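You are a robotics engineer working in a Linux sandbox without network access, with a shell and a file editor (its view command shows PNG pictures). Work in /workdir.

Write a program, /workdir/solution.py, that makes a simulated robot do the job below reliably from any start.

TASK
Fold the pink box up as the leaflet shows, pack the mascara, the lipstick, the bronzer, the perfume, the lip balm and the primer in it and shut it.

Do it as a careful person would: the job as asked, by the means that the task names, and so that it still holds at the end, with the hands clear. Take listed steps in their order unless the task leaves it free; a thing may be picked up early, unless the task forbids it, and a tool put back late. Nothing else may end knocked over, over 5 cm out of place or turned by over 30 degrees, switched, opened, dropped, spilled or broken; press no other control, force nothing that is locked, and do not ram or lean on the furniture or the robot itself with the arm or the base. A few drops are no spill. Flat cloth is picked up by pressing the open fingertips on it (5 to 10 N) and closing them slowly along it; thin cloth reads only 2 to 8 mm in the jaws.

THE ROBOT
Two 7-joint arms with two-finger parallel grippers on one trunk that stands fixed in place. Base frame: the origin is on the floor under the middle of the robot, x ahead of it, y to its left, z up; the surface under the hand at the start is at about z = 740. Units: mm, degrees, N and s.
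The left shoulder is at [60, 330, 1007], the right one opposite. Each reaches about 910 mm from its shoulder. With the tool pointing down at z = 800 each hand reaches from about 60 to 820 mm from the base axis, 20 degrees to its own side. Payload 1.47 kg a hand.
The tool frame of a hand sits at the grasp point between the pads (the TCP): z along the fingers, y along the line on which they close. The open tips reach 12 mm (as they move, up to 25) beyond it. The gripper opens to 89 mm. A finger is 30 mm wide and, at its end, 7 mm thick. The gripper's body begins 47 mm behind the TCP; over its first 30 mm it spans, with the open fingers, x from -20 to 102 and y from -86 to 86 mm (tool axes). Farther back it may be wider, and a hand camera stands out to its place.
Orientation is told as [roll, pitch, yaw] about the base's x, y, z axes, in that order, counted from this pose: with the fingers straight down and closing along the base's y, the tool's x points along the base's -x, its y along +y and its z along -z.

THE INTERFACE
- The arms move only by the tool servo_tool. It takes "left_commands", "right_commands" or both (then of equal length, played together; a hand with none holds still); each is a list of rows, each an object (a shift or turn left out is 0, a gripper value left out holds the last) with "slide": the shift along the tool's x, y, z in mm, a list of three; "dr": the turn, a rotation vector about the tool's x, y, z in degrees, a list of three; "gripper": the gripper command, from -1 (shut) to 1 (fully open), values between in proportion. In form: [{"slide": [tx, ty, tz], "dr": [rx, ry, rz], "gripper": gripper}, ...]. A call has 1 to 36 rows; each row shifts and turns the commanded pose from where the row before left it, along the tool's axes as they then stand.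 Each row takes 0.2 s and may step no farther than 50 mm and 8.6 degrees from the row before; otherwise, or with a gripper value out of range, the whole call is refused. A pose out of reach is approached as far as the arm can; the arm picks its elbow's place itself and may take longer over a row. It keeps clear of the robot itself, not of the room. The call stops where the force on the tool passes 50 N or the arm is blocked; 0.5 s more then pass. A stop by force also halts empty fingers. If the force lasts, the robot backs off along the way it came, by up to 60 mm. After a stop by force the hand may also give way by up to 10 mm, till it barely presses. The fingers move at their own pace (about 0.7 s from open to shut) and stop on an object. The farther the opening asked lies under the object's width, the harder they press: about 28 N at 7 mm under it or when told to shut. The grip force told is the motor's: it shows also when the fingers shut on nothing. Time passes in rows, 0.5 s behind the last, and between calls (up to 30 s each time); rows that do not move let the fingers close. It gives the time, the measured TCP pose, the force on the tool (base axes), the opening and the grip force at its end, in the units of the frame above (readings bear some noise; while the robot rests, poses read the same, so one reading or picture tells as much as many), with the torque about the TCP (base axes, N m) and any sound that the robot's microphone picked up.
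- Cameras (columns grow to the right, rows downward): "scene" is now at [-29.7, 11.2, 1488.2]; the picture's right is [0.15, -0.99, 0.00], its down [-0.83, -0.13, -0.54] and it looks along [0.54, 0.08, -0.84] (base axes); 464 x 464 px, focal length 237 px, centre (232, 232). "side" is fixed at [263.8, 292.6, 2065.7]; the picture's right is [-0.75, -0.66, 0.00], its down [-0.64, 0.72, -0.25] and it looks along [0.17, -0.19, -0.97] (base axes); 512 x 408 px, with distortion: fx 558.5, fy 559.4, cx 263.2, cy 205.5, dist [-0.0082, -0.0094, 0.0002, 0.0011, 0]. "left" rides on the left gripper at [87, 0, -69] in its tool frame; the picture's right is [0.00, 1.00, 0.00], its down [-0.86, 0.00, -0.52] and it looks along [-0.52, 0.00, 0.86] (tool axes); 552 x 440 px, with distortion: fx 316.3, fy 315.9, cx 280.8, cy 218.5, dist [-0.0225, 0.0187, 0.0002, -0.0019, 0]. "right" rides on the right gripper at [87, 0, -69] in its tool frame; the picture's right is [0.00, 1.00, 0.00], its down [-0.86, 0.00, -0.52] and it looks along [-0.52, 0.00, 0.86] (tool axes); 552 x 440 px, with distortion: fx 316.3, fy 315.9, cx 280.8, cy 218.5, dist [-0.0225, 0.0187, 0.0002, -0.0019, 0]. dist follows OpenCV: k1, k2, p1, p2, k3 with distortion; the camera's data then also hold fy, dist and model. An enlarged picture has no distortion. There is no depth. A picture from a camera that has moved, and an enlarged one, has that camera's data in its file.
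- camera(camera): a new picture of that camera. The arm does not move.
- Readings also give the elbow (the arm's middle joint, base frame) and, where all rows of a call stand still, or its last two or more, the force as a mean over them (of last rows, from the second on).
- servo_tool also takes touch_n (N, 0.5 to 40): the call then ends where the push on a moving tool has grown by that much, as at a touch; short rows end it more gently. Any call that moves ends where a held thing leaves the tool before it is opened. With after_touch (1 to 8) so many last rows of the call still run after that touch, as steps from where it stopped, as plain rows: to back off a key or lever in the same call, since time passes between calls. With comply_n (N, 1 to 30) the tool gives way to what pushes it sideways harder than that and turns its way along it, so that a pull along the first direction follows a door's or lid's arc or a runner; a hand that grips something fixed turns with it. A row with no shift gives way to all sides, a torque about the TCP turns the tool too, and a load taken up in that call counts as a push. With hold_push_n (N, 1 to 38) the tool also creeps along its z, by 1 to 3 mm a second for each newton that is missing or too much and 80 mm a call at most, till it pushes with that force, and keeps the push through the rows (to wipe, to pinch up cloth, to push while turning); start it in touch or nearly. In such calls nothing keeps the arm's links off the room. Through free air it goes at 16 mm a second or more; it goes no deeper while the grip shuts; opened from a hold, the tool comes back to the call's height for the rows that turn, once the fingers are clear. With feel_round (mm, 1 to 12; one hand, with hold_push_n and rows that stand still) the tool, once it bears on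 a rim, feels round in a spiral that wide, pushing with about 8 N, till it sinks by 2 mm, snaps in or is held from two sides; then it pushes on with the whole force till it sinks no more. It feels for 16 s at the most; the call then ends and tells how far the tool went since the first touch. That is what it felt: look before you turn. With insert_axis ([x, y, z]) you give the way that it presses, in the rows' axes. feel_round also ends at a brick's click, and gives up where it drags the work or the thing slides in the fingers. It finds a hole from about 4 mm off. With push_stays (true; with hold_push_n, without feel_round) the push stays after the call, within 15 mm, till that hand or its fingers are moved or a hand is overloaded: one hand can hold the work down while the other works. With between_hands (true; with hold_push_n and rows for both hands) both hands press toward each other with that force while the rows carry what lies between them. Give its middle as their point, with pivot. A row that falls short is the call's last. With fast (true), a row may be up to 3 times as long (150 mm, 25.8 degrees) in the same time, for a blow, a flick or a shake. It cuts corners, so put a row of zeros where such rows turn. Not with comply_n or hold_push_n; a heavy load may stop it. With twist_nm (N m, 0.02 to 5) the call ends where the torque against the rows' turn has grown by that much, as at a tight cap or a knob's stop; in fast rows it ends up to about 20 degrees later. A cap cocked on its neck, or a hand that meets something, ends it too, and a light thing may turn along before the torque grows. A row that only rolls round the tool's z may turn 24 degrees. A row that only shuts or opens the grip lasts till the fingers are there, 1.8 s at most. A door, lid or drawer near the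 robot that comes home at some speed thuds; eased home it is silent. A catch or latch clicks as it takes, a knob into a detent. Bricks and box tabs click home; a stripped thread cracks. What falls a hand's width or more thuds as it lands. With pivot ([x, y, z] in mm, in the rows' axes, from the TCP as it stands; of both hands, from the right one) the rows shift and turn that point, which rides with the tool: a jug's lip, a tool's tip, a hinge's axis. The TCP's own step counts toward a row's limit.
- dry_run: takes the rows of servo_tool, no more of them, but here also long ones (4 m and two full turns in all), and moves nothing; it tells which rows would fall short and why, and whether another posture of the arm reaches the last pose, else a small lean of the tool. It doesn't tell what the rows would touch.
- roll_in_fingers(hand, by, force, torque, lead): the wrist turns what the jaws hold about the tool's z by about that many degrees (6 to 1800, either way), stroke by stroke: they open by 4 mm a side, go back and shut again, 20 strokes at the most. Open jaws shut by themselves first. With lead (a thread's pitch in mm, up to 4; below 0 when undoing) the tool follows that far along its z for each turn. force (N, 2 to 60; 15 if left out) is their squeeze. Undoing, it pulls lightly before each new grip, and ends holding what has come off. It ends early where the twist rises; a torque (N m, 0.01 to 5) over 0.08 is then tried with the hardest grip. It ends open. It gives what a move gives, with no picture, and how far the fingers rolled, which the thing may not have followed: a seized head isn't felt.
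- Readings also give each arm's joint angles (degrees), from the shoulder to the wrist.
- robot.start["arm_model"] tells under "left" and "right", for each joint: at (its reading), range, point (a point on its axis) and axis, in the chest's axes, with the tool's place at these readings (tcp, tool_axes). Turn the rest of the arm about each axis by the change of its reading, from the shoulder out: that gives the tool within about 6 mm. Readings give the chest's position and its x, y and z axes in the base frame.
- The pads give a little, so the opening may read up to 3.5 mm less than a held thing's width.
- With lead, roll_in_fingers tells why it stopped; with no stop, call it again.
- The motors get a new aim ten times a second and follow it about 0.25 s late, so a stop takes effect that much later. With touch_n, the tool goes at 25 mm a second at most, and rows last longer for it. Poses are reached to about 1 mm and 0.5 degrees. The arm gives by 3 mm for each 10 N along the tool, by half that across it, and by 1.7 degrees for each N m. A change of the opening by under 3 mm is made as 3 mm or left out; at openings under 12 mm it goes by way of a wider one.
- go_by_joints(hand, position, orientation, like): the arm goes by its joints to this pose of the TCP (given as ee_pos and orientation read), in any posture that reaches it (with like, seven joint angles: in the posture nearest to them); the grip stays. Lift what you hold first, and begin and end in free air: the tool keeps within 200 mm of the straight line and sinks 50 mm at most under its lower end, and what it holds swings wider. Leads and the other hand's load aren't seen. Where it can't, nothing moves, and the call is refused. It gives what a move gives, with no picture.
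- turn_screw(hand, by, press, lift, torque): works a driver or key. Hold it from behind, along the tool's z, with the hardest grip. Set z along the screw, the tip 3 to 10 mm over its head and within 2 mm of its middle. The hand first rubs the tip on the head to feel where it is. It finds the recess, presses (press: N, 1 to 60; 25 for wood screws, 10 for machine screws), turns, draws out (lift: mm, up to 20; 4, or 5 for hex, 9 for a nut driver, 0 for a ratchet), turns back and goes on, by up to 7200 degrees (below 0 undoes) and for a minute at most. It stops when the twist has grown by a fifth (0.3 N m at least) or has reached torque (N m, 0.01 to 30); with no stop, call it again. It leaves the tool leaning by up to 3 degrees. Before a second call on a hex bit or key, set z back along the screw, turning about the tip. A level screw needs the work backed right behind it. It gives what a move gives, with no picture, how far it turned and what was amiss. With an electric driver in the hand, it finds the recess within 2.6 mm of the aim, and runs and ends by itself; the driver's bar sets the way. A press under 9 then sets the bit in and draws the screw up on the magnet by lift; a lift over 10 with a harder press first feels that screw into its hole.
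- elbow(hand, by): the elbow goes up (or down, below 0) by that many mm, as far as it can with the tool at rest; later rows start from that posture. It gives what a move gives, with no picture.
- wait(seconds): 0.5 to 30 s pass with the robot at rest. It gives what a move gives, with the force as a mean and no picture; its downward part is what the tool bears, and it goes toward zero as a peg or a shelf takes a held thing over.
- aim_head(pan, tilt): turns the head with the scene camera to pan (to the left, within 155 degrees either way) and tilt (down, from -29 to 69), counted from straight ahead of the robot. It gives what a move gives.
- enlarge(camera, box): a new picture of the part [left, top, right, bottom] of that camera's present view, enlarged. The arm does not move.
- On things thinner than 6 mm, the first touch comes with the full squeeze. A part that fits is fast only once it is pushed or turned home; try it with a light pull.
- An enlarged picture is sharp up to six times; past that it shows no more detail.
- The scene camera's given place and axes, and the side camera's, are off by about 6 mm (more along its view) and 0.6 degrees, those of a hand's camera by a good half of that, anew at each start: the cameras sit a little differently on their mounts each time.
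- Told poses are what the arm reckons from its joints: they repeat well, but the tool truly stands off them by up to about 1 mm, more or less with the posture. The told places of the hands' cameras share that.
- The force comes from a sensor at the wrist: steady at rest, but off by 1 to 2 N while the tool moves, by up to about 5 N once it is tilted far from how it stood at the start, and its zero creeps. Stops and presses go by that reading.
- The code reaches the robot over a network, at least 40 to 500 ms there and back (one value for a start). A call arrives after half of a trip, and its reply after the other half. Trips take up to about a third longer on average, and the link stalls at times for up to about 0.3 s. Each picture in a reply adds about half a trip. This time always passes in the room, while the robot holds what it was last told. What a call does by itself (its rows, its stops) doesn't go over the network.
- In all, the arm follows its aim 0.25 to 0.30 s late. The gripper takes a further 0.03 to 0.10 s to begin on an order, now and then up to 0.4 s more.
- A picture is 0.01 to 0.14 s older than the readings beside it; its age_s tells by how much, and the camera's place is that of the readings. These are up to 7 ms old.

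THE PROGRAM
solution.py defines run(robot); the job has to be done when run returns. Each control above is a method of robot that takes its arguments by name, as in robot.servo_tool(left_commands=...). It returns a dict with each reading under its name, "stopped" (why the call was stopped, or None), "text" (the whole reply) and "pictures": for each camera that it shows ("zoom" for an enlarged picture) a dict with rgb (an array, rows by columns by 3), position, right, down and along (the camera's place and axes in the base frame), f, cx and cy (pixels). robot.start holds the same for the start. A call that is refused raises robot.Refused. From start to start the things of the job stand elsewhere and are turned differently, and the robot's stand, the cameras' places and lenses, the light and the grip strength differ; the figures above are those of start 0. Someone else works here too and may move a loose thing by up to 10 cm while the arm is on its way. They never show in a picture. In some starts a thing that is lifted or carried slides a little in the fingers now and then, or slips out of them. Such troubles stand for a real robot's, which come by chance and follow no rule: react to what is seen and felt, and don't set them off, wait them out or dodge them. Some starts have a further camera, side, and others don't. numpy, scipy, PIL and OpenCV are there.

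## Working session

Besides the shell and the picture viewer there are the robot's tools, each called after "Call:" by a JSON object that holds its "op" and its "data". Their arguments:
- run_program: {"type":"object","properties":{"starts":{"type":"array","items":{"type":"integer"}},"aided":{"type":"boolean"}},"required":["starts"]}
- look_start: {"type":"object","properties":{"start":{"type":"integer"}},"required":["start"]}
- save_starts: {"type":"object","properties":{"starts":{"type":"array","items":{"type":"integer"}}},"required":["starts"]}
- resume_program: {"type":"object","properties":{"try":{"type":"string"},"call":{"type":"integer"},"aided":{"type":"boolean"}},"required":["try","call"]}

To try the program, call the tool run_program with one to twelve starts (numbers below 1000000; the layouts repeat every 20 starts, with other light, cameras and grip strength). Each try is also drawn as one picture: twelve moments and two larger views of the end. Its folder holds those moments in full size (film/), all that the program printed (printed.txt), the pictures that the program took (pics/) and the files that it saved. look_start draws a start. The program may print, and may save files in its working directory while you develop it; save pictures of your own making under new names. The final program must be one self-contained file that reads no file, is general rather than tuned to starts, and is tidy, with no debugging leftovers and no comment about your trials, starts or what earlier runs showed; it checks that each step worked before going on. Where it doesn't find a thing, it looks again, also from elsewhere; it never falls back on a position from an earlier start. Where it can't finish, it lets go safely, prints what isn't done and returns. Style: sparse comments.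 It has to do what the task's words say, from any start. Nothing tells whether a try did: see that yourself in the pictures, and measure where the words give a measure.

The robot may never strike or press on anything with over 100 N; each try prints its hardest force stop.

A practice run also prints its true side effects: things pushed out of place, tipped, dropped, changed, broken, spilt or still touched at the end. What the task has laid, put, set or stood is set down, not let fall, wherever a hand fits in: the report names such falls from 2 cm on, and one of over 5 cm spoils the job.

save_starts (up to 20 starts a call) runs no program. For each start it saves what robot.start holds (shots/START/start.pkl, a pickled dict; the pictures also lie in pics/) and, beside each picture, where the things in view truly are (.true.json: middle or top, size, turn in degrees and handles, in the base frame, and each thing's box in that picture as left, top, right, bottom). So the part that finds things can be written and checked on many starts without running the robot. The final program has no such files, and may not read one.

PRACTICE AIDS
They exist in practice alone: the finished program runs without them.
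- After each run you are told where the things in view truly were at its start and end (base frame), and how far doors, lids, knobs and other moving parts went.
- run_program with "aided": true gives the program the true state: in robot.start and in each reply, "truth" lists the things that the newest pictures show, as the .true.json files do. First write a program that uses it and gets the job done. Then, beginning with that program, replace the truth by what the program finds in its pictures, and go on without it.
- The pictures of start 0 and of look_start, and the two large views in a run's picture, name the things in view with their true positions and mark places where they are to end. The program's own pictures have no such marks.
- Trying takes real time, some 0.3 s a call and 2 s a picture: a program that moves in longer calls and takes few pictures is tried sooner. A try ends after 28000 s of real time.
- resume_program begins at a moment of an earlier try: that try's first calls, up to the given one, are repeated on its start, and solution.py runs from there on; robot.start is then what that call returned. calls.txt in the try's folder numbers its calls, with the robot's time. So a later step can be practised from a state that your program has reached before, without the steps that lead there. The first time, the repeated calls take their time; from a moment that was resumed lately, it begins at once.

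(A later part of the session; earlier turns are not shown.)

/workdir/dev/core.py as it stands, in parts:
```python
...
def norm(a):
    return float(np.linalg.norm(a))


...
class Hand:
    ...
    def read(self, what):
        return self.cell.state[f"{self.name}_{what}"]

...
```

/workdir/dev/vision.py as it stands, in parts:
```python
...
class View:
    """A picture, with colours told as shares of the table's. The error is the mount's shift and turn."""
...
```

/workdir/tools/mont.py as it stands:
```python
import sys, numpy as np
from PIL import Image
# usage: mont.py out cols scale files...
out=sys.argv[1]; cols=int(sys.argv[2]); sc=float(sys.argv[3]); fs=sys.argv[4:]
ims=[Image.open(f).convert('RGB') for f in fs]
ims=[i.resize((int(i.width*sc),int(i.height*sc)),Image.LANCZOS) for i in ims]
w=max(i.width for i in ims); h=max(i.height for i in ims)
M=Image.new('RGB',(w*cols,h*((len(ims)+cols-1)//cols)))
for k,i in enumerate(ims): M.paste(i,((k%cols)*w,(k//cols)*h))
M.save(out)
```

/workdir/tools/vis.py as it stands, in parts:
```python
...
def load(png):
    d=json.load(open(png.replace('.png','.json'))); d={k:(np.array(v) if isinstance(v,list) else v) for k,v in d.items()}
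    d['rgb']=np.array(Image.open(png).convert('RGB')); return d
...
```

```bash
cd /workdir && sed -n 1,340p dev/fold.py
```

```text
SAFE = 110.0
FACE, PAD = 15.5, 6.5
PITCH = 14.0
LIKE = 0.42
SIDES = {1: "left", -1: "right"}
WORLD = Frame(0, 0, 0)


class Job:
    def __init__(self, robot):
        self.cell = Cell(robot)
        self.eyes = Eyes(self.cell)
        self.left, self.right = self.cell.left, self.cell.right
        self.hands = {1: self.left, -1: self.right}
        (self.board, self.items), self.packed = things(), []
        self.box, self.home, self.nearest, self.guesses = None, None, None, []
        self.expected, self.seen = dict.fromkeys(CREASES, (0.0, 0.4)), dict.fromkeys(CREASES, 0.0)
        self.holder, self.anchor, self.held = None, None, None

    # Looking

    @property
    def shape(self):
        return vec(*self.box.origin[:2], self.box.yaw, *[angle for angle, _ in self.expected.values()])

    def expect(self, name, angle, play=7.0):
        self.expected[name] = angle, play

    def look(self, guesses=(), learn=False):
        """Fit the box to new pictures. Its creases may stand as one of the guesses says, and it may have been moved."""
        points = np.vstack([outline @ R.T + t for _, outline, R, t in faces(self.shape, UP)])
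        views = [self.eyes.zoom(np.vstack([points - 45, points + 45])), self.eyes.view("left"), self.eyes.view("right")]
        rivals = []  #D
        def fit(shape, guess, handicap):
            angles = [guess.get(name, angle) for name, (angle, _) in self.expected.items()]
            play = [10.0 if name in guess else play for name, (_, play) in self.expected.items()]
            merit, fitted = self.eyes.fit(views, vec(*shape[:3], *angles), play)
            if handicap: rivals.append('%s>%s:%.0f' % ([round(a) for a in guess.values()] or fitted[:3], [round(fitted[3 + CREASES.index(n)]) for n in guess], merit))  #D
            return merit - handicap, fitted, play, guess
        def best(*fits):
            return max(fits, key=lambda found: found[0])
        found = fit(self.shape, {}, 0)
        elsewhere = self.eyes.search(views, found[1], 130, self.box.yaw + np.arange(-36, 37, 4))
        if norm(elsewhere[:2] - found[1][:2]) + 2 * abs(elsewhere[2] - found[1][2]) > 14:
            found = best(found, fit(elsewhere, {}, 150))
        merit, fitted, play, guess = best(found, *[fit(found[1], guess, 120) for guess in guesses])
        if learn and merit > 1000:
            self.eyes.fit(views, fitted, play, learn=True)
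        fitted = judge(self, views, fitted, merit)  #D
        if rivals: log('      rivals', *rivals, 'WON' * bool(guess))  #D
        self.box, self.seen = Frame(*fitted[:3]), dict(zip(CREASES, fitted[3:]))
        for name in guess:
            self.expect(name, self.seen[name])
        if self.holder:
            self.anchor = self.holder.pose
        return merit, views

    def doubt(self, name, rest):
        self.guesses = [{name: angle} for angle in np.linspace(0, rest, 4)]

    def check(self, name, least):
        self.look(self.guesses)
        if self.seen[name] < least:
            raise Failed(f"the {name} stands at {self.seen[name]:.0f} degrees only")

    def survey(self):
        if self.box:
            self.cell.state = self.cell.robot.aim_head(pan=5, tilt=55)
            self.eyes.first = [self.eyes.view(name) for name in CAMERAS]
        flat = self.eyes.search(self.eyes.first, vec(490, 150, 0, *[0] * len(CREASES)), 200, range(-60, 61, 4))
        self.box = Frame(*self.eyes.fit(self.eyes.first, flat, [0.4] * len(CREASES), learn=True)[1][:3])
        self.find_board(self.eyes.first)
        self.left.unwind((min(self.box.origin[0] + 110, 640), self.box.origin[1] + 20, TABLE + 280))
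        self.right.unwind(self.lookout(self.board.at).p)
        merit, views = self.look(learn=True)
        if merit < 600 or self.find_board(views) < LIKE:
            raise Failed("the blank or the board is not to be seen")
        self.nearest = min((outline @ R.T + t)[:, 0].min() for _, outline, R, t in faces(self.shape, UP))
        self.home = Frame(455, max(222.0, (self.board.at[:2] + self.board.outline(self.board.at[2]))[:, 1].max() + 185), 0)
        log('nearest', self.nearest, 'home', self.home.origin)  #D

    def lookout(self, at):
        out = at[:2] + (60, 0) - self.right.shoulder
        return Pose((*(self.right.shoulder + out * np.clip(norm(out), 300, 620) / norm(out)), TABLE + 280), -180, width=OPEN)

    def find_board(self, views):
        score, self.board.at = max((self.board.find(view, vec(500, -120), 0, 200) for view in views), key=lambda found: found[0])
        log('board', round(score, 2), self.board.at)  #D
        return score

    # Moving and holding

    def travel(self, hand, goal, height=SAFE):
        """Up, across and down to the goal, with the fingertips over the given height on the way."""
        hand.sync()
        def over(pose):
            return pose.shifted(UP * max(0.0, TABLE + height - pose.tip()[2]))
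        way = [over(hand.aim)] * 2 if hand.aim.tip()[2] < TABLE + height - 1 else []
        way.append(over(goal))
        guard = goal.shifted(UP * max(0.0, TABLE + min(height, 65) - goal.tip()[2]))
        if hand.move(*way, way[-1], guard, guard):
            raise Failed(f"the {hand.name} hand met something on its way")
        hand.sync()
        if norm(hand.aim.p - guard.p) > 1.5:
            hand.move(guard, guard)
        hand.tare()
        if norm(guard.p - goal.p) > 0.5 and hand.move(goal, step=5.0, touch_n=5):
            show(self, hand, 'came down')  #D
            raise Failed(f"the {hand.name} hand came down on something")

    def lean(self, hand, u, v):
        """The lean toward the robot that brings the place within the hand's reach."""
        return vec(-max(0.0, norm(self.box.world((u, v))[:2] - hand.shoulder) - 678) / 3.6, 0)

    def stand_by(self, hand, u, yaw, height=SAFE):
        v = hand.sign * 205
        self.travel(hand, self.box.pose((u, v, 130), yaw, lean=self.lean(hand, u + 20, v)), height)

    def hold(self, hand, u, v, yaw, lean=(0, 0), level=CARD, other=None):
        """Pin the box to the table, with the other hand standing by as told."""
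        if self.held == (hand, u, v):
            return
        self.let_go()
        self.stand_by(self.hands[-hand.sign], *other)
        self.travel(hand, self.box.pose((u, v, level + 7), yaw, lean=lean))
        self.bear_down(hand, u, v, 32.0)

    def hold_wall(self):
        """Pinch the right side upright and pin the bottom beside it."""
        hand, u, v = self.right, 10, -101
        if self.held == (hand, u, v):
            return
        self.let_go()
        self.stand_by(self.left, 0, 270)
        def astride(out, width):
            return self.box.pose((u, v - out, CARD + 7), -180, width)
        self.travel(hand, astride(13, 60))
        hand.move(astride(9, 44), astride(5, 28), astride(2, 16), *[astride(0, 0)] * 3)
        show(self, hand, 'pinched')  #D
        if hand.read("grip_width") < 1:
            raise Failed("the right side is not between the fingers")
        self.expect("right side", 89, 2)
        self.bear_down(hand, u, v, 30.0)

    def bear_down(self, hand, u, v, force):
        if not hand.press(-UP, 4.0, 14.0, 8.5, 3.3):
            raise Failed("there is nothing to hold down")
        self.holder, self.anchor, self.held = hand, hand.pose, (hand, u, v)
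        hand.keep_pressing(force)
        self.follow()
        self.look(learn=self.expected["front"][0] == 0)
        show(self, hand, 'hold')  #D
        if norm(self.box.local(hand.pose.tip())[:2] - (u, v)) > 12:
            raise Failed("the box has moved")

    def follow(self):
        """The box slides on the table before it slides under the holding fingers."""
        if self.holder:
            now = self.holder.pose
            at = self.box.local(self.anchor.tip())
            self.box.yaw += now.yaw - self.anchor.yaw
            self.box.origin[:2] += (now.tip() - self.box.world(at))[:2]
            self.anchor = now

    def ease(self):
        hand = self.holder
        hand.sync()
        for _ in range(4):
            if hand.force[2] < 4:
                break
            hand.shift(hand.force[2] / 3.5 * UP, step=3.0)
        self.follow()
        self.holder, self.held = None, None

    def let_go(self):
        hand = self.holder
        if hand:
            if hand.read("grip_width") > 1:
                self.ease()
                hand.move(*[hand.aim.opened(26)] * 4)
            self.holder, self.held = None, None
            hand.sync()
            hand.move(hand.aim.shifted(12 * UP), hand.aim.shifted(18 * UP), hand.aim.shifted(30 * UP), step=6.0)

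    def slide(self, goal):
        """Drag the flat blank with a hand on each of its sides."""
        def on(frame, hand, z):
            return frame.pose((0, hand.sign * 120, z), hand.sign * 180)
        level = {}
        for hand in self.hands.values():
            self.travel(hand, on(self.box, hand, CARD + 7), 65)
        for hand in self.hands.values():
            if not hand.press(-UP, 4.0, 14.0, 8.5, 3.3):
                raise Failed("the blank is not there")
            level[hand] = hand.pose.tip()[2] - TABLE - 3.5
        n = int(1 + (norm(goal.origin - self.box.origin) + 2.2 * abs(goal.yaw - self.box.yaw)) // 9)
        way = [self.box.toward(goal, t) for t in (0, 0, *np.linspace(0, 1.1, n + 1))]
        self.cell.play({hand: [on(frame, hand, level[hand]) for frame in way] for hand in level})
        self.cell.play({hand: [on(way[-1], hand, z) for z in (3, 8, 30, 70, 110)] for hand in level})
        self.box = self.box.toward(goal, 0.92)

    def drag(self, goal):
        """Take the box along by its right side."""
        hand = self.right
        self.hold_wall()
        self.ease()
        at, yaw = self.box.local(hand.aim.tip()), hand.aim.yaw - self.box.yaw
        hand.move(goal.pose(at + UP, yaw), step=10.0)
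        hand.move(*[hand.aim.opened(26)] * 4)
        hand.shift(30 * UP, step=10.0)
        self.box = goal

    def bring_home(self, slack=35.0):
        """Bring the box square to the robot, clear of the board and within both hands' reach."""
        for _ in range(5):
            if norm(self.box.origin - self.home.origin) < slack and abs(self.box.yaw) < slack / 2.8:
                return
            if self.seen["right side"] < 40:
                self.let_go()
                self.slide(self.home)
            else:
                self.drag(self.home)
            self.look(learn=self.seen["front"] < 5)
        raise Failed("the box does not follow the hands")

    def withdraw(self):
        """Let go and lift both hands clear."""
        self.let_go()
        for hand in self.hands.values():
            hand.sync()
            if 1 < hand.read("grip_width") < 70:
                hand.move(*[hand.aim.opened(hand.read("grip_width") + 16)] * 4)
            hand.shift(max(2.0, TABLE + 150 - hand.aim.tip()[2]) * UP, step=12.0)

    # Folding

    def raise_edge(self, hand, hinge, out, length, yaw, squeeze, lean=(0, 0), start=0.0):
        """Raise a panel to 45 degrees, a flat one by friction on its cut edge. Gives the poses for the fingers' leading corner."""
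        hinge, out = vec(*hinge, 0), vec(*out, 0)
        def corner(r, z):
            return self.box.pose(hinge + out * (r + FACE) + z * UP, yaw, lean=lean)
        if start > 12:
            self.travel(hand, corner(length + 8, 6))
            hand.move(*[corner(length * cos(a), max(length * sin(a) - 10, 3)) for a in np.linspace(start, max(start, 45), 6)], step=6.0)
            return lambda r, z, slack=0.0: corner(r, z)
        for attempt in range(4):
            self.follow()
            self.travel(hand, corner(length + 6, 7), SAFE if attempt == 0 else 60)
            hand.press(-UP, 2.0, 9.0, 7.0, 3.3)
            show(self, hand, 'table')  #D
            inward = -self.box.way(out)
            hand.shift(9 * inward + max(0.0, hand.force[2] - 1.5) / 3.3 * UP, step=2.5)
            for _ in range(5):
                missing = squeeze * (1 + 0.15 * attempt) + hand.force @ inward + 0.7 * max(0.0, hand.force[2])
                if missing < 1.5:
                    break
                hand.shift(min(4.0, missing / 2.2) * inward + np.clip((hand.force[2] - 3.0) / 5.0, -0.4, 1.0) * UP, step=2.0)
            self.follow()
            felt = (self.box.local(hand.pose.tip()) - hinge) @ out - FACE - length
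            show(self, hand, 'edge felt %.1f' % felt)  #D
            if abs(felt) > 7:
                hand.shift(-10 * inward, step=5.0)
                raise Failed("a panel's edge is not where it was seen")
            give = hand.aim.p - corner(length + felt, 0).p
            hand.move(*[corner(felt + length * cos(a), length * sin(a)).shifted(give) for a in np.linspace(0, 45, 5 + int(length / 15))[1:]])
            show(self, hand, 'lifted')  #D
            if norm(hand.force) > 1.8:
                return lambda r, z, slack=0.0: corner(r + felt, z).shifted(give * slack)
            hand.shift(10 * UP - 10 * inward, step=5.0)
        raise Failed("a panel would not come up")

    def crease(self, hand, name, length, yaw, angle, along=0.0, squeeze=14.0, lean=(0, 0)):
        """Raise a panel and bend it over to the angle, as it springs back by half."""
        _, point, out, _ = PANELS[name]
        hinge = vec(*point) + along * abs(vec(*out[::-1])) - 0.5 * vec(*out)
        corner = self.raise_edge(hand, hinge, out, length, yaw, squeeze, lean, self.seen[name])
        def behind(a):
            r = np.interp(a, [50, 90, 135, 160], [length, length - 12, length - 12, length - 4])
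            return corner(r * cos(a) + CARD / 2 * sin(a), r * sin(a) + CARD / 2 * (1 - cos(a)), np.interp(a, [50, 90], [1, 0]))
        hand.move(*[behind(a) for a in (*range(50, angle + 1, 5), angle)], step=8.0)
        show(self, hand, 'over')  #D
        hand.move(*[behind(a) for a in np.linspace(angle, 90, 7)[1:]], corner(length, length - 8), corner(length + 5, 60), step=8.0)
        self.expect(name, 0.53 * (angle - 11))
        self.check(name, 0.53 * (angle - 11) - 16)

    def hold_bottom(self, s):
        self.hold(self.hands[s], 0, s * 70, s * 270, other=(0, -s * 270))

    def fold_side(self, s):
        self.doubt(f"{SIDES[s]} side", 73)
        self.bring_home()
        self.hold_bottom(-s)
        self.crease(self.hands[s], f"{SIDES[s]} side", 43.0, s * 270, 150)

    def fold_ear(self, s, end):
        hand, hinge, name = self.hands[s], vec(end * 68.7, s * 104, 11), f"{SIDES[s]} {'back' if end > 0 else 'front'} ear"
        self.doubt(name, 89)
        self.bring_home()
        if s > 0:
            self.hold_wall()
        else:
            self.hold_bottom(1)
        def finger(a, gap=0.0):
            along, normal = vec(end * cos(a), -s * sin(a), 0), vec(end * sin(a), s * cos(a), 0)
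            size = max(FACE * abs(normal[1]) + PAD * abs(normal[0]), 8 * abs(normal[1]) + 13 * abs(normal[0]))
            return self.box.pose(hinge + np.interp(a, [0, 90], [30, 36]) * along + (CARD / 2 + size + gap) * normal, s * 270)
        self.follow()
        self.travel(hand, finger(-10, 22), 75)
        hand.move(*[finger(a) for a in np.linspace(-10, 180, 20)], step=10.0)
        show(self, hand, 'ear')  #D
        hand.move(*[finger(a) for a in np.linspace(180, 75, 7)[1:]], finger(75).shifted(64 * UP), step=16.0)
        self.expect(name, 89)
        self.expect(f"{SIDES[s]} side", 58)
        self.check(name, 72)

    def doubt_front(self):
        stands = (0, 0, 0), (12, 18, 1), (35, 25, 3), (48, 45, 20), (50, 50, 58), (90, 73, 107)
        self.guesses = [dict(zip(("front", "top", "inner"), angles)) for angles in stands]

    def raise_front(self):
        hand = self.left
        self.doubt_front()
        self.bring_home()
        self.hold_wall()
        if self.seen["front"] + self.seen["top"] > 18:
            return
        corner = self.raise_edge(hand, (-72, -40), (-1, 0), 89.0, 180, 13.5)
        def lift(a):
            z = np.interp(a, [45, 65], [89, 74]) * sin(a) + CARD / 2 * (1 - cos(a))
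            return corner(89 * cos(a) + CARD / 2, z, np.interp(a, [45, 65], [1, 0]))
        hand.move(*[lift(a) for a in (50, 55, 60, 65)], step=8.0)
        show(self, hand, 'up')  #D
        hand.move(corner(60, 52), corner(85, 30), corner(100, 22), step=12.0)
        self.follow()
        for name, angle in (("front", 12), ("top", 18), ("inner", 1)):
            self.expect(name, angle)
        self.check("front", 6)
```

```bash
cd /workdir && sed -n 340,670p dev/fold.py; cat tools/t11.py; tail -40 runs/070_start3/log.txt; ls runs/070_start3 runs/070_start3/pics | tail -40
```

```text
    def fold_front(self):
        self.doubt_front()
        if self.seen["front"] < 80:
            self.bring_home()
            self.hold_wall()
            self.roll_front()
        self.lock_front()

    def roll_front(self):
        """One finger rolls the strip over the ears. The other pushes the left side in under the wall's top,
        which then stops short of level, so that the inner crease bends and the tabs clear the bottom."""
        hand, width, skew, inward = self.left, 86.0, 25.0, 0.0
        def fingers(u, z, z_outer, out=0.0):
            lean = np.degrees(np.arcsin((z - z_outer) / width))
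            outer = (u + width * cos(lean) * sin(skew), 96 + out - inward + FACE * sin(skew), z_outer)
            return self.box.pose(outer, 180 - skew, width, -1, lean * vec(sin(skew), cos(skew)))
        if self.seen["inner"] < 30:
            start, *stages = [(-190, 14, 10, 44), [(-163, 16, 10, 44), (-148, 38, 18, 44), (-128, 58, 26, 42), (-108, 68, 30, 38),
                                                   (-98, 70, 31, 24), (-88, 72, 32, 12), (-78, 73, 32, 2)],
                              [(-68, 72, 32), (-60, 70, 32), (-50, 68, 30)], [(-40, 63, 28), (-30, 55, 25)], [(-24, 47, 22), (-21, 41, 20)]]
        else:
            start, *stages = [(-145, 25, 20, 44), [(-118, 30, 24, 40), (-108, 34, 26, 20), (-98, 38, 28, 2)],
                              [(-88, 42, 28), (-82, 49, 28), (-66, 50, 28)], [(-45, 47, 25), (-28, 41, 20)]]
        self.travel(hand, fingers(*start), 75)
        for stage in stages + [[(-22, 34, 18), (-24, 28, 16)], [(-28, 21, 14), (-33, 16, 12)], [(-39, 12, 11), (-44, 10, 10)]]:
            stopped = hand.move(*[fingers(*q) for q in stage], step=6.0)
            self.follow()
            show(self, hand, 'roll %d' % stage[-1][0], 1); peek(self, 'roll', 'left')  #D
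            if stopped or hand.force[2] > 25:
                raise Failed("the front strip does not roll over")
            inward += np.clip((5.5 - hand.force @ self.box.way((0, 1))) / 1.5, -2, 2)
        def inside(a, width=86.0):
            return self.box.pose((-59 + FACE * cos(a), 50 + FACE * sin(a), 10), 180 + a, width, 1)
        hand.move(*[inside(a) for a in range(-25, 91, 8)], step=6.0)
        self.follow()
        show(self, hand, 'turned', 1); peek(self, 'turned', 'left')  #D
        hand.move(*[inside(90, width) for width in (74, 62, 50, 38, 26, 26)], *[self.box.pose((-68.3, 65.5, 16), 270)] * 4)
        show(self, hand, 'squeezed'); peek(self, 'squeezed', 'left')  #D
        if not 6 < hand.read("grip_width") < 12.5:
            raise Failed("the doubled wall does not close up")
        self.let_go()
        hand.press(-UP, 15.0, 9.0, 4.0, 3.0)
        for name, angle, play in (("front", 90, 2), ("top", 71, 4), ("inner", 109, 4), ("left side", 89, 2)):
            self.expect(name, angle, play)

    def lock_front(self):
        """Press the tabs into their slots while the left hand still squeezes the doubled wall."""
        left, right = self.left, self.right
        self.stand_by(right, -68, -270)
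        self.look()
        self.travel(right, self.box.pose((-68, -74, 55), -270), 75)
        right.press(-UP, 8.0, 14.0, 6.0, 3.3)
        right.keep_pressing(32.0)
        show(self, right, 'top'); peek(self, 'top', 'left')  #D
        left.move(*[left.aim.opened(24)] * 3)
        right.keep_pressing(35.0)
        show(self, right, 'top'); peek(self, 'top', 'left')  #D
        self.travel(left, self.box.pose((0, 205, 130), 270))
        right.move(*[right.aim.shifted(z * UP) for z in (12, 18, 30)], step=6.0)
        for name, angle in (("front", 89), ("top", 87), ("inner", 92)):
            self.expect(name, angle, 2)
        self.check("front", 82)
        if self.cell.clicks < 2:
            raise Failed("the tabs did not click home")

    def draw_near(self):
        """Bring the lid within reach, with the box's front no nearer than the blank's lay."""
        self.home = Frame(np.clip(self.nearest + 78, 400, 455), self.home.origin[1], 0)
        self.bring_home(9.0)

    def fold_wing(self, s):
        hand, holder = self.hands[s], self.hands[-s]
        self.doubt(f"{SIDES[s]} wing", 90)
        self.bring_home()
        self.hold(holder, 190, -s * 68, -s * 270, self.lean(holder, 190, -s * 68), other=(190, s * 270))
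        self.crease(hand, f"{SIDES[s]} wing", 33.0, s * 270, 180, 190, lean=self.lean(hand, 190, s * 80))

    def fold_flap(self):
        """The flap is bent to a right angle only: its spring against the front wall keeps the lid shut."""
        self.doubt("flap", 45)
        self.bring_home()
        self.hold(self.right, 170, 0, 0, (-20, -12), CARD + 5, other=(280, 180))
        self.crease(self.left, "flap", 33.0, 180, 95, 5, 19.0, self.lean(self.left, 300, 5))

    def fold_back(self):
        """Lead the lid up by its flap, drawn taut so that the back wall bends and not the lid's own crease."""
        hand = self.left
        self.doubt("back", 39)
        self.bring_home()
        self.hold(self.right, -15, -30, 0, (-15, -20), CARD + 7, other=(240, 270))
        def pinch(a, taut=2.0, width=0.0):
            flap, r = np.clip(a + 46, 90, 126), 175.5 + taut
            return self.box.pose((71.5 + r * cos(a) + 6 * cos(flap), 50, CARD / 2 + r * sin(a) + 6 * sin(flap)), 270, width, lean=(90 - flap, 0))
        def astride(width):
            return self.box.pose((247 - min(8, width / 2), 50, 7.5), 270, width, -1)
        start = self.seen["back"]
        if start < 6:
            self.travel(hand, astride(50), 60)
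            hand.move(astride(36), astride(24), astride(14), *[pinch(0, 0)] * 3)
        else:
            self.travel(hand, pinch(start, 0, 66), 170)
            hand.move(*[pinch(start, 0)] * 5)
        show(self, hand, 'pinched')  #D
        if hand.read("grip_width") < 1:
            raise Failed("the flap is not between the fingers")
        for part in np.array_split(np.arange(start + 3, 97, 3), 4):
            if hand.move(*[pinch(a) for a in part], carrying=True):
                raise Failed("the flap has slipped out of the fingers")
            self.follow()
            show(self, hand, 'arc')  #D
        peek(self, 'arc', 'right')  #D
        hand.move(*[pinch(a, 0) for a in range(90, 40, -5)])
        hand.move(*[pinch(45, 0, 26)] * 3)
        hand.shift(45 * UP, step=12.0)
        self.expect("back", 36, 10)
        self.expect("lid", 0, 3)
        self.expect("flap", 42)
        self.let_go()
        self.stand_by(hand, 0, 270, 190)
        self.check("back", 24)

    # Packing

    def level(self, at):
        """The height of what lies under this place."""
        for frame, half, level in ((self.box, (71, 101), CARD), (Frame(*self.board.at), (125, 100), self.board.height)):
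            if (abs(frame.local(vec(*at[:2], 0))[:2]) < half).all():
                return level
        return 0.0

    def spot(self, item, view, near, far):
        score, at = item.find(view, near, self.level(near), far)
        if far > 30:
            score, at = item.find(view, at, self.level(at), 16)
        told(self, item, score, at, 'spot %d' % far)  #D
        return at if score > LIKE else None

    def locate(self, item):
        """Look for the thing from above the board, then the box, then around them; note the others on the way."""
        board = self.board.at[:2]
        for near in (board, self.box.origin[:2], board + (-110, 60), board + (0, -170), board + (130, 60)):
            self.travel(self.right, self.lookout(near), 150)
            view = self.eyes.view("right")
            for other in self.items:
                at = self.spot(other, view, near, 220) if other is item or other not in self.packed else None
                if at is not None:
                    other.at = at
            if item.at is not None:
                return
        raise Failed(f"the {item.name} is not to be seen")

    def room(self, item, at, yaw, spare):
        """How far the other things and the box's walls stay from the thing and from the fingers beside it."""
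        rings = [other.at[:2] + other.outline(other.at[2]) for other in self.items if other is not item and other.at is not None]
        rings.append(np.array([self.box.world(q)[:2] for q in both_sides([(-63.5, 100), (67, 100)])]))
        points = np.vstack([ring + t * (np.roll(ring, 1, 0) - ring) for ring in rings for t in np.arange(0, 1, len(ring) / 120)])
        points = abs((points - at[:2]) @ spin(yaw)[:2, :2])
        body = np.linalg.norm(points, axis=1) - item.across / 2 if item.disc else (points - (item.along / 2, item.across / 2)).max(1)
        return min(body.min(), (points - (FACE, (item.across + spare) / 2 + 13)).max(1).min())

    def grasp(self, item, z):
        """The pose over the thing, turned and opened so that the fingers have room."""
        yaws = range(-240, -59, 10) if item.disc else [-150 + wrap(2 * (item.at[2] - 90 * (item.along < item.across) + 150)) / 2]
        yaw = max(yaws, key=lambda yaw: min(10.0, self.room(item, item.at, yaw, 26)) - abs(yaw + 130) / 50)
        spare = np.clip(20 + 2 * self.room(item, item.at, yaw, 26), 9, 26)
        return WORLD.pose((*item.at[:2], z), yaw, item.across, lean=PITCH * vec(cos(yaw), sin(yaw))).opened(item.across + spare)

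    def slot(self, item):
        """The free place in the box that is nearest to the one meant for the thing."""
        def merit(q):
            return min(4.0, self.room(item, self.box.world(q), self.box.yaw - 90, 7)) - norm(q - item.slot) / 30
        rough = max(grid((-42, -72), (47, 81), 4, 0)[..., :2].reshape(-1, 2), key=merit)
        return max(grid(rough - 3, rough + 4, 1, 0)[..., :2].reshape(-1, 2), key=merit)

    def inside(self, item):
        return item.at is not None and (abs(self.box.local(vec(*item.at[:2], 0))[:2]) < (51, 86)).all()

    def sight(self, item):
        """Hover over the thing and find it again from there."""
        for _ in range(4):
            if item.at is None:
                self.locate(item)
            self.travel(self.right, self.grasp(item, 95), 90)
            last, item.at = item.at, self.spot(item, self.eyes.view("right"), item.at, 30)
            if item.at is not None and norm(item.at[:2] - last[:2]) < 12:
                return
        raise Failed(f"the {item.name} does not show clearly")

    def pack(self, item):
        hand, shut = self.right, item.across - 9
        def over_box(place, z, opening=shut):
            return self.box.pose((*place, z), -90, item.across, lean=(0, -PITCH)).opened(opening)
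        def carry(*way, **options):
            stopped = hand.move(*way, carrying=True, **options)
            if hand.read("grip_width") < shut + 2.5:
                raise Failed(f"the {item.name} is not in the fingers")
            return stopped
        self.guesses = []
        self.bring_home(70.0)
        self.sight(item)
        if self.inside(item) and self.room(item, item.at, self.grasp(item, 0).yaw, 9) < 0:
            return self.packed.append(item)
        level, down, up = self.level(item.at), self.grasp(item, self.level(item.at) + 7), self.grasp(item, 64).opened(shut)
        try:
            self.travel(hand, down, 65)
            carry(*[down.opened(shut)] * 3)
            log(item.name, 'grip', hand.read('grip_width'), hand.read('gripper_force'))  #D
            way = [] if self.inside(item) else [over_box((-5, -170), 66)]
            if carry(up, up, *way, *[over_box(self.slot(item), 66)] * 2, step=25.0):
                raise Failed(f"the {item.name} met something on its way")
            _, views = self.look()
            held = self.box.local(hand.pose.tip())
            score, at = item.find(views[2], hand.pose.tip(), held[2] - 7, 24)
            astray = (self.box.local(vec(*at[:2], 0)) - held)[:2] * (0, score > LIKE)
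            told(self, item, score, at, 'held %s' % (self.box.local(vec(*at[:2], 0)) - held)[:2])  #D
            place = self.slot(item)
            carry(*[over_box(place - astray, 60)] * 2, step=10.0)
            hand.tare()
            carry(over_box(place - astray, CARD + 3), step=5.0, touch_n=3)
            show(self, hand, 'down')  #D
            if hand.pose.tip()[2] > TABLE + CARD + 17:
                carry(over_box(place, 66), over_box((-5, -170), 66), up, up, step=25.0)
                raise Failed(f"the {item.name} does not go down into its place")
        except Failed:
            item.at = None
            if hand.read("grip_width") > shut + 2.5 and hand.aim.width == shut:
                hand.tare()
                hand.shift((TABLE + level + 3 - hand.pose.tip()[2]) * UP, step=5.0, touch_n=3)
            raise
        hand.move(*[hand.aim.opened(item.across + 7)] * 2)
        hand.move(hand.aim.shifted(20 * UP), *[over_box(place, 95, item.across + 7)] * 2, step=15.0)
        item.at = self.spot(item, self.eyes.view("right"), self.box.world(place), 30)
        if item.at is not None: log('    placed', self.box.local(vec(*item.at[:2], 0))[:2], place)  #D
        hand.move(over_box((-5, -170), 95, item.across + 7))
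        if not self.inside(item):
            raise Failed(f"the {item.name} is not in the box")
        self.packed.append(item)

    # Shutting

    def shut(self):
        left, right = self.left, self.right
        def on_lid(back, lid, r, off=1.5):
            return vec(71.6, 1.5) + 43 * vec(cos(back), sin(back)) + r * vec(cos(back + lid), sin(back + lid)) \
                + off * vec(sin(back + lid), -cos(back + lid))
        def finger(u, z, yaw=192, lean=0):
            size = FACE * abs(cos(yaw)) + PAD * abs(sin(yaw))
            return self.box.pose((u + size * cos(lean), 0, z - size * sin(lean)), yaw, 86, -1, (lean, 0))
        def straddle(slope, back=75.0):
            drop = (8.5 + 1.5 * sin(slope)) * cos(slope) - (back - 72) * sin(slope)
            return self.box.pose((back, 0, 37), 270, 86, 1, (slope + np.degrees(np.arcsin(drop / 86)), 0))
        def bumper(u):
            return self.box.pose((u - FACE * cos(28), 0, 11), 0, 80, lean=(-28, 0))
        def horn(u, z):
            return self.box.pose((u - FACE * cos(22), -10, z - FACE * sin(22)), 0, lean=(-22, 0))
        def on_flap(flap, off=1.5):
            a = 160 + flap
            return on_lid(90, 70, 133, 0) + 23 * vec(cos(a), sin(a)) + off * vec(sin(a), -cos(a))

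        self.travel(right, bumper(-95), 90)
        self.look()
        right.move(bumper(-75), step=6.0)
        back, lid = self.seen["back"], self.seen["lid"]
        u, z = on_lid(back, lid, 116)
        self.travel(left, finger(max(u, on_lid(back, lid, 133)[0]) + 28, z), 190)
        left.tare()
        way = [(a, lid + (12 - lid) * (a - back) / (90 - back), 116) for a in np.linspace(back, 90, 7)]
        left.move(*[finger(*on_lid(*q)) for q in way + [(90, 25, 116), (90, 34, 114), (90, 45, 110), (90, 53, 104)]], step=10.0)
        show(self, left, 'lid', -1); peek(self, 'lid', 'right')  #D
        right.move(bumper(-90), bumper(-115).shifted(30 * UP).opened(0), step=12.0)
        left.move(finger(*on_lid(90, 59, 101), 205, 5), finger(*on_lid(90, 63, 97), 235, 10), finger(*on_lid(90, 67, 88), 270, 20),
                  straddle(22, 79), straddle(20), step=6.0)
        show(self, left, 'straddle', 1); peek(self, 'straddle', 'right')  #D
        right.move(horn(-110, 95), horn(*on_flap(46, 12)), step=15.0)
        right.tare()
        right.move(*[horn(*on_flap(a)) for a in range(47, 96, 6)], step=5.0)
        for _ in range(3):
            span = self.box.local(left.pose.tip(1))[0] - self.box.local(right.pose.tip() - FACE * right.pose.axes[:, 0])[0]
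            if abs(span - 132.5) < 0.6:
                break
            right.shift(self.box.way((min(1.2 * (span - 132.5), 6), 0)), step=3.0)
        show(self, right, 'in %.1f' % span); peek(self, 'in', 'right')  #D
        self.cell.play({left: [straddle(20 - 1.5 * i) for i in range(1, 7)], right: [right.aim.shifted(-2.5 * i * UP) for i in range(1, 7)]})
        left.move(straddle(8), step=3.0)
        show(self, left, 'down', 1); peek(self, 'down', 'right')  #D
        right.move(right.aim.shifted(self.box.way((-12, 0, 4))), right.aim.shifted(self.box.way((-50, 0, 25))), step=6.0)
        left.move(straddle(4, 76), *[straddle(0, 76)] * 3, step=3.0)
        show(self, left, 'shut', 1)  #D
        left.move(left.aim.shifted(self.box.way((2, 0, 12))), step=3.0)
        left.shift(90 * UP)
        for name, angle in (("back", 88), ("lid", 92), ("flap", 87)):
            self.expect(name, angle, 4)
        self.check("lid", 84)

    def steps(self):
        return [("finding the box", self.survey), ("laying the blank out", partial(self.bring_home, 7.0)),
                *[(f"the {SIDES[s]} side", partial(self.fold_side, s)) for s in (-1, 1)],
                *[(f"a {SIDES[s]} ear", partial(self.fold_ear, s, end)) for s, end in ((-1, -1), (-1, 1), (1, 1), (1, -1))],
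                ("the front wall", self.raise_front), ("the inner wall and its tabs", self.fold_front),
                ("drawing the box near", self.draw_near),
                *[(f"the {SIDES[s]} wing", partial(self.fold_wing, s)) for s in (1, -1)],
                ("the flap", self.fold_flap), ("the back wall", self.fold_back),
                *[(f"packing the {item.name}", partial(self.pack, item)) for item in self.items],
                ("shutting the lid", self.shut)]

    def attempt(self, step, tries=4):
        """Gives the last trouble if the step can't be done."""
        trouble = None
        for _ in range(tries):
            try:
                if trouble:
                    self.withdraw()
                    if self.home:
                        for hand in self.hands.values():
                            self.stand_by(hand, 0, hand.sign * 270, 190)
                        self.look(self.guesses)
                step()
                return None
            except (Failed, self.cell.robot.Refused) as failure:
                trouble = str(failure)
                log('FAILED', trouble, 'n=%d' % self.cell.robot.n)  #D
        return trouble
exec(open('/workdir/tools/vis.py').read())
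st=pickle.load(open('/workdir/runs/068_start3/state15.pkl','rb'))
P='/workdir/runs/068_start3/pics/'
board,items=things(); ims=[]
for k,w,near,lev in (('367',89,(461,-82),8),('392',20,(433,169),59),('424',74,(379,-34),8),('431',47.3,(380,155),59),('436',55,(380,153),3),('355',0,(380,153),3)):
    d=load(P+k+'_right.png'); d['opening']=w; v=View('right',d,st['white']['right'],st['errors'][12:])
    im=d['rgb'].copy(); m=v.fingers(); im[m]=im[m]*0.5+(0,90,0); ims.append(im)
    print(k,[(t.name[:4],round(float(s),2),a.round().tolist()) for t in items for s,a in [t.find(v,vec(*near),lev,220 if k=='367' else 30)]])
sheet([cv2.resize(i,None,fx=.8,fy=.8) for i in ims],3)
    primer spot 220 0.38 [271.2  27.5   0. ] err [-109.8 -261.5    0. ]
    primer spot 220 0.74 [379.  288.7   0. ] err [-2.  -0.3  0. ]
    primer spot 30 0.42 [381.5 288.7   0. ] err [ 0.5 -0.3  0. ]
    primer spot 220 0.38 [271.8  27.    0. ] err [-109.2 -262.     0. ]
    primer spot 220 0.75 [379.5 288.2   0. ] err [-1.5 -0.8  0. ]
    primer spot 30 0.42 [381.5 288.7   0. ] err [ 0.5 -0.3  0. ]
primer grip 33.5 27.8
  LOOK n=459 [398.2 219.9  -0.1] moved [0.8 0.8 0. ] err [ 1.2  0.9 -0.1] L1626 stray [0, 0, 0] top=87/79 inner=92/100
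    primer held [-8.5 10. ] 0.19 [371.3 300.5   0. ] err [-8.7 10.5  0. ]
    down r [-18.2  71.9  10.5] F [-0.1  0.2  0.6] w 33.5
    primer spot 30 0.39 [380.8 291.9   0. ] err [0.8 0.9 0. ]
FAILED the primer is not in the box n=465
  LOOK n=473 [397.3 219.1  -0.1] moved [-0.9 -0.8 -0. ] err [ 0.3  0.1 -0.1] L2148 stray [0, 0, 0] top=87/79 flap=45/?
    primer spot 220 0.38 [271.2  27.    0. ] err [-108.8 -264.     0. ]
    primer spot 220 0.73 [378.8 291.6   0. ] err [-1.2  0.6  0. ]
    primer spot 30 0.39 [380.8 291.6   0. ] err [0.8 0.6 0. ]
    primer spot 220 0.37 [271.8  27.    0. ] err [-108.2 -264.     0. ]
    primer spot 220 0.73 [378.8 291.6   0. ] err [-1.2  0.6  0. ]
    primer spot 30 0.39 [380.3 291.6   0. ] err [0.3 0.6 0. ]
    primer spot 220 0.38 [271.2  27.5   0. ] err [-108.8 -263.5    0. ]
    primer spot 220 0.73 [378.8 291.1   0. ] err [-1.2  0.1  0. ]
    primer spot 30 0.38 [380.8 291.6   0. ] err [0.8 0.6 0. ]
    primer spot 220 0.38 [271.8  27.    0. ] err [-108.2 -264.     0. ]
    primer spot 220 0.73 [378.8 291.6   0. ] err [-1.2  0.6  0. ]
    primer spot 30 0.39 [380.8 291.6   0. ] err [0.8 0.6 0. ]
FAILED the primer does not show clearly n=498
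  LOOK n=506 [397.4 219.1  -0.1] moved [0.1 0.  0. ] err [ 0.4  0.1 -0.1] L2058 stray [0, 0, 0] top=87/79 flap=46/?
    primer spot 220 0.38 [271.8  26.5   0. ] err [-108.2 -264.5    0. ]
    primer spot 220 0.73 [378.9 291.1   0. ] err [-1.1  0.1  0. ]
    primer spot 30 0.39 [380.9 291.6   0. ] err [0.9 0.6 0. ]
    primer spot 220 0.37 [272.2  27.5   0. ] err [-107.8 -263.5    0. ]
    primer spot 220 0.72 [378.9 291.1   0. ] err [-1.1  0.1  0. ]
    primer spot 30 0.39 [380.9 291.6   0. ] err [0.9 0.6 0. ]
    primer spot 220 0.38 [271.2  27.5   0. ] err [-108.8 -263.5    0. ]
    primer spot 220 0.73 [378.9 291.1   0. ] err [-1.1  0.1  0. ]
    primer spot 30 0.40 [380.9 291.6   0. ] err [0.9 0.6 0. ]
    primer spot 220 0.37 [271.2  27.    0. ] err [-108.8 -264.     0. ]
    primer spot 220 0.73 [378.9 291.6   0. ] err [-1.1  0.6  0. ]
    primer spot 30 0.38 [380.9 291.6   0. ] err [0.9 0.6 0. ]
FAILED the primer does not show clearly n=530
548_right.json
548_right.png
550_right.json
550_right.png
552_right.json
552_right.png
555_right.json
555_right.png
558_right.json
558_right.png
564_zoom.json
564_zoom.png
565_left.json
565_left.png
566_right.json
566_right.png
568_right.json
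568_right.png
570_right.json
570_right.png
572_right.json
572_right.png
574_right.json
574_right.png
576_right.json
576_right.png
578_right.json
578_right.png
580_right.json
580_right.png
583_right.json
583_right.png
585_right.json
585_right.png
587_right.json
587_right.png
589_right.json
589_right.png
591_right.json
591_right.png
```

```bash
cd /workdir && python3 tools/mont.py /tmp/m.png 3 0.9 runs/070_start3/pics/{585,587,589,591}_right.png runs/070_start3/pics/564_zoom.png; cat tools/vis.py; cat tools/t7.py
```

```text
import sys, json, pickle, time, numpy as np, cv2
from PIL import Image
src=open('/workdir/dev/core.py').read()+open('/workdir/dev/vision.py').read()+open('/workdir/dev/things.py').read()
exec(src)
np.set_printoptions(precision=1, suppress=True, linewidth=220)
class Fake:
    def __init__(s,start): s.start=s.state=start; s.robot=s
def truth(i):
    T={}
    for c in ('scene','left','right','side'):
        try:
            for x in json.load(open(f'/workdir/shots/{i}/pics/000_{c}.true.json'))['things']: T[x['name']]=x
        except FileNotFoundError: pass
    return T
def true_yaw(T):
    b=T['pink box']; return b['yaw']+90
def draw(view, shape, edges=None, s=2):
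    im=np.clip(view.rgb*170,0,255).astype(np.uint8); im=cv2.resize(im,None,fx=s,fy=s,interpolation=cv2.INTER_CUBIC)
    for _,o,R,t in faces(shape,view.eye):
        ring=o@R.T+t
        ring=(ring[:, None] + np.linspace(0, 1, 6, endpoint=False)[:, None] * (np.roll(ring, -1, 0) - ring)[:, None]).reshape(-1,3)
        if view.depth(ring).min()>20: cv2.polylines(im,[np.round(((view.project(ring)+.5)*s-.5)*16).astype(np.int32)],True,(0,0,255),1,cv2.LINE_AA,4)
    if edges:
        m=view.misses(edges,unfold(shape),view.error)
        for q,e in zip(edges[2],m): cv2.circle(im,tuple(np.round((q+.5)*s-.5).astype(int)),2,(0,200,0) if abs(e)<1.5 else (255,0,0),-1)
    return im
def load(png):
    d=json.load(open(png.replace('.png','.json'))); d={k:(np.array(v) if isinstance(v,list) else v) for k,v in d.items()}
    d['rgb']=np.array(Image.open(png).convert('RGB')); return d
def sheet(ims, cols, out='/workdir/pics/m.png'):
    w=max(i.shape[1] for i in ims); h=max(i.shape[0] for i in ims)
    M=np.zeros((h*((len(ims)+cols-1)//cols),w*cols,3),np.uint8)
    for k,i in enumerate(ims): M[k//cols*h:k//cols*h+i.shape[0],k%cols*w:k%cols*w+i.shape[1]]=i
    Image.fromarray(M).save(out)
exec(open('/workdir/tools/vis.py').read())
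for i in range(20):
    s=pickle.load(open(f'/workdir/shots/{i}/start.pkl','rb')); T=truth(i)
    E=Eyes(Fake(s))
    sh=E.search(E.first, vec(490,150,0,*[0]*len(CREASES)), 200, range(-60,61,4))
    f,sd,L=E.fit(E.first, sh, [0.01]*len(CREASES), learn=True)
    board,items=things()
    t0=time.time()
    for v in (E.first[0],E.first[2]):
        sc,at=board.find(v,vec(500,-120),0,200)
        w=T.get('small work board')
        out=f"{i:2d} {v.name[0]} board {sc:.2f} " + (str((at-[*w['centre'][:2],at[2]-wrap(2*(at[2]-w['yaw']-90))/2]).round().astype(int).tolist()) if w else str(at))
        for it in items:
            sc2,a=it.find(v,at,8,200)
            t=T.get(it.name)
            if t: out+=f" | {it.name[:4]} {sc2:.2f} {a[0]-t['centre'][0]:.0f},{a[1]-t['centre'][1]:.0f}"+('' if it.disc else f",{wrap(2*(a[2]-t['yaw']))/2:.0f}")
        print(out)
print(time.time()-t0)
```

View /tmp/m.png

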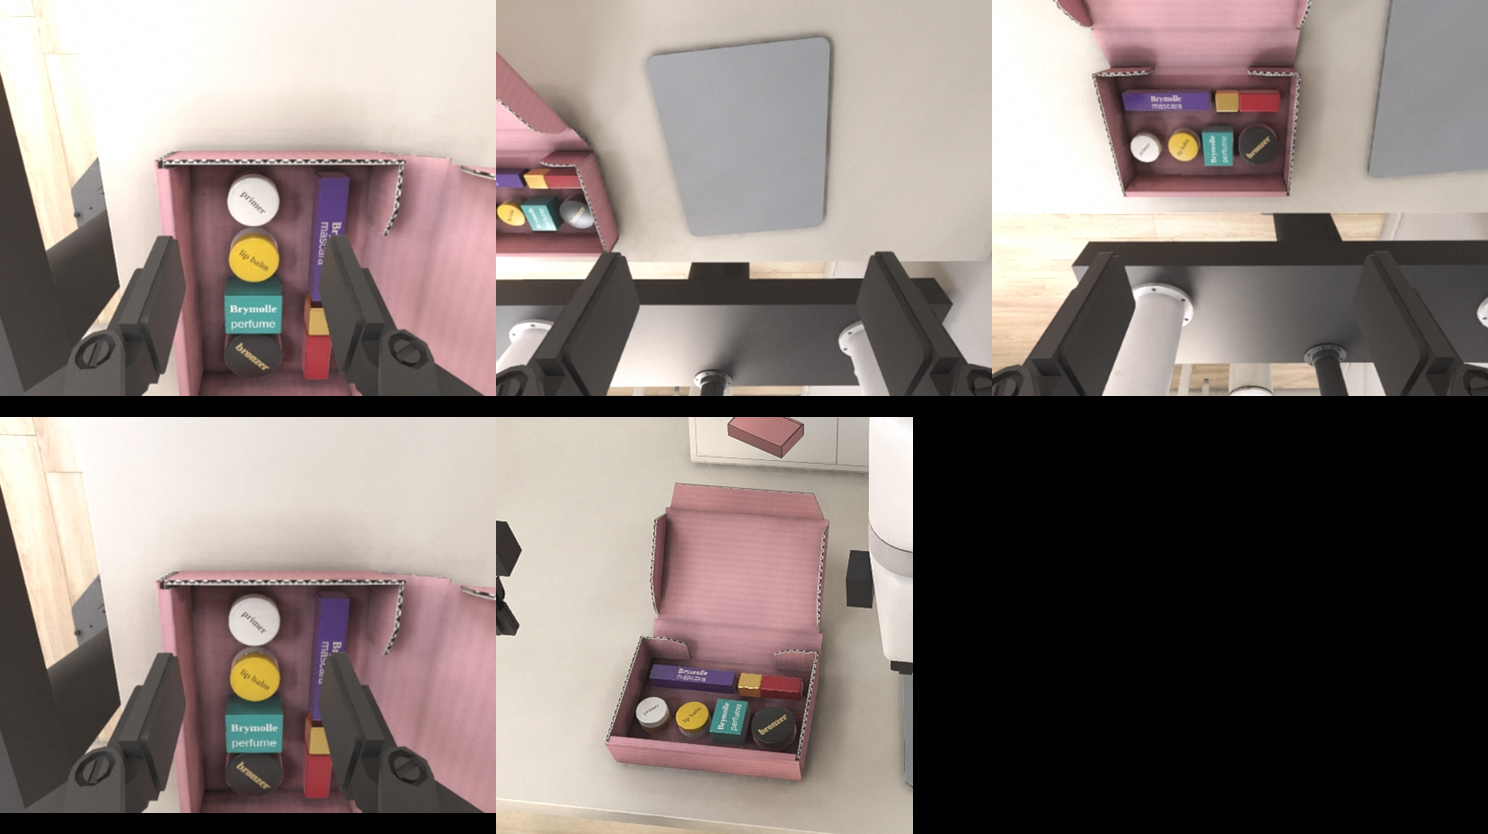

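```bash
cd /workdir && cat > tools/t12.py <<'E'
exec(open('/workdir/tools/vis.py').read())
st=pickle.load(open('/workdir/runs/070_start3/state20.pkl','rb'))
P='/workdir/runs/070_start3/pics/'
for k,px in (('585',(283,205)),('589',(170,157))):
    d=load(P+k+'_right.png'); d['opening']=60; v=View('right',d,st['white']['right'],st['errors'][12:])
    x,y=px
    print(k, 'shade',v.light[y,x]/np.percentile(v.light,75),'strength',np.linalg.norm(v.shares[y,x]-1/3), 'local', v.light[y,x]/cv2.blur(v.light,(111,111))[y,x])
E
python3 tools/t12.py; grep -n "primer" runs/070_start3/log.txt | head -12; ls runs/070_start3/pics | sed -n 1,60p | tr '\n' ' '
```

```text
585 shade 0.9132803 strength 0.015020107 local 1.5290294
589 shade 1.1273578 strength 0.0121961525 local 1.7949278
5:    primer spot 220 0.78 [ 386.2 -130.     0. ] err [0.2 0.  0. ]
29:STEP 20 packing the primer n=399 t=677
30:    primer spot 30 0.84 [ 387.8 -129.     0. ] err [1.8 1.  0. ]
31:primer grip 33.5 27.2
33:    primer held [-8.5  9. ] 0.19 [372.  298.8   0. ] err [-8.   9.8  0. ]
35:    primer spot 30 0.40 [381.2 288.8   0. ] err [ 0.2 -0.2  0. ]
36:FAILED the primer is not in the box n=414
38:    primer spot 220 0.38 [272.8  27.    0. ] err [-108.2 -262.     0. ]
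39:    primer spot 220 0.74 [379.5 288.7   0. ] err [-1.5 -0.3  0. ]
40:    primer spot 30 0.42 [381.5 289.2   0. ] err [0.5 0.2 0. ]
41:    primer spot 220 0.38 [271.2  27.    0. ] err [-109.8 -262.     0. ]
42:    primer spot 220 0.74 [379.5 288.7   0. ] err [-1.5 -0.3  0. ]
402_scene.json 402_scene.png 403_left.json 403_left.png 404_right.json 404_right.png 406_right.json 406_right.png 408_right.json 408_right.png 413_zoom.json 413_zoom.png 414_left.json 414_left.png 415_right.json 415_right.png 420_right.json 420_right.png 425_right.json 425_right.png 430_zoom.json 430_zoom.png 431_left.json 431_left.png 432_right.json 432_right.png 437_right.json 437_right.png 441_right.json 441_right.png 446_zoom.json 446_zoom.png 447_left.json 447_left.png 448_right.json 448_right.png 453_right.json 453_right.png 456_right.json 456_right.png 462_zoom.json 462_zoom.png 463_left.json 463_left.png 464_right.json 464_right.png 469_right.json 469_right.png 476_zoom.json 476_zoom.png 477_left.json 477_left.png 478_right.json 478_right.png 480_right.json 480_right.png 483_right.json 483_right.png 487_right.json 487_right.png 
```

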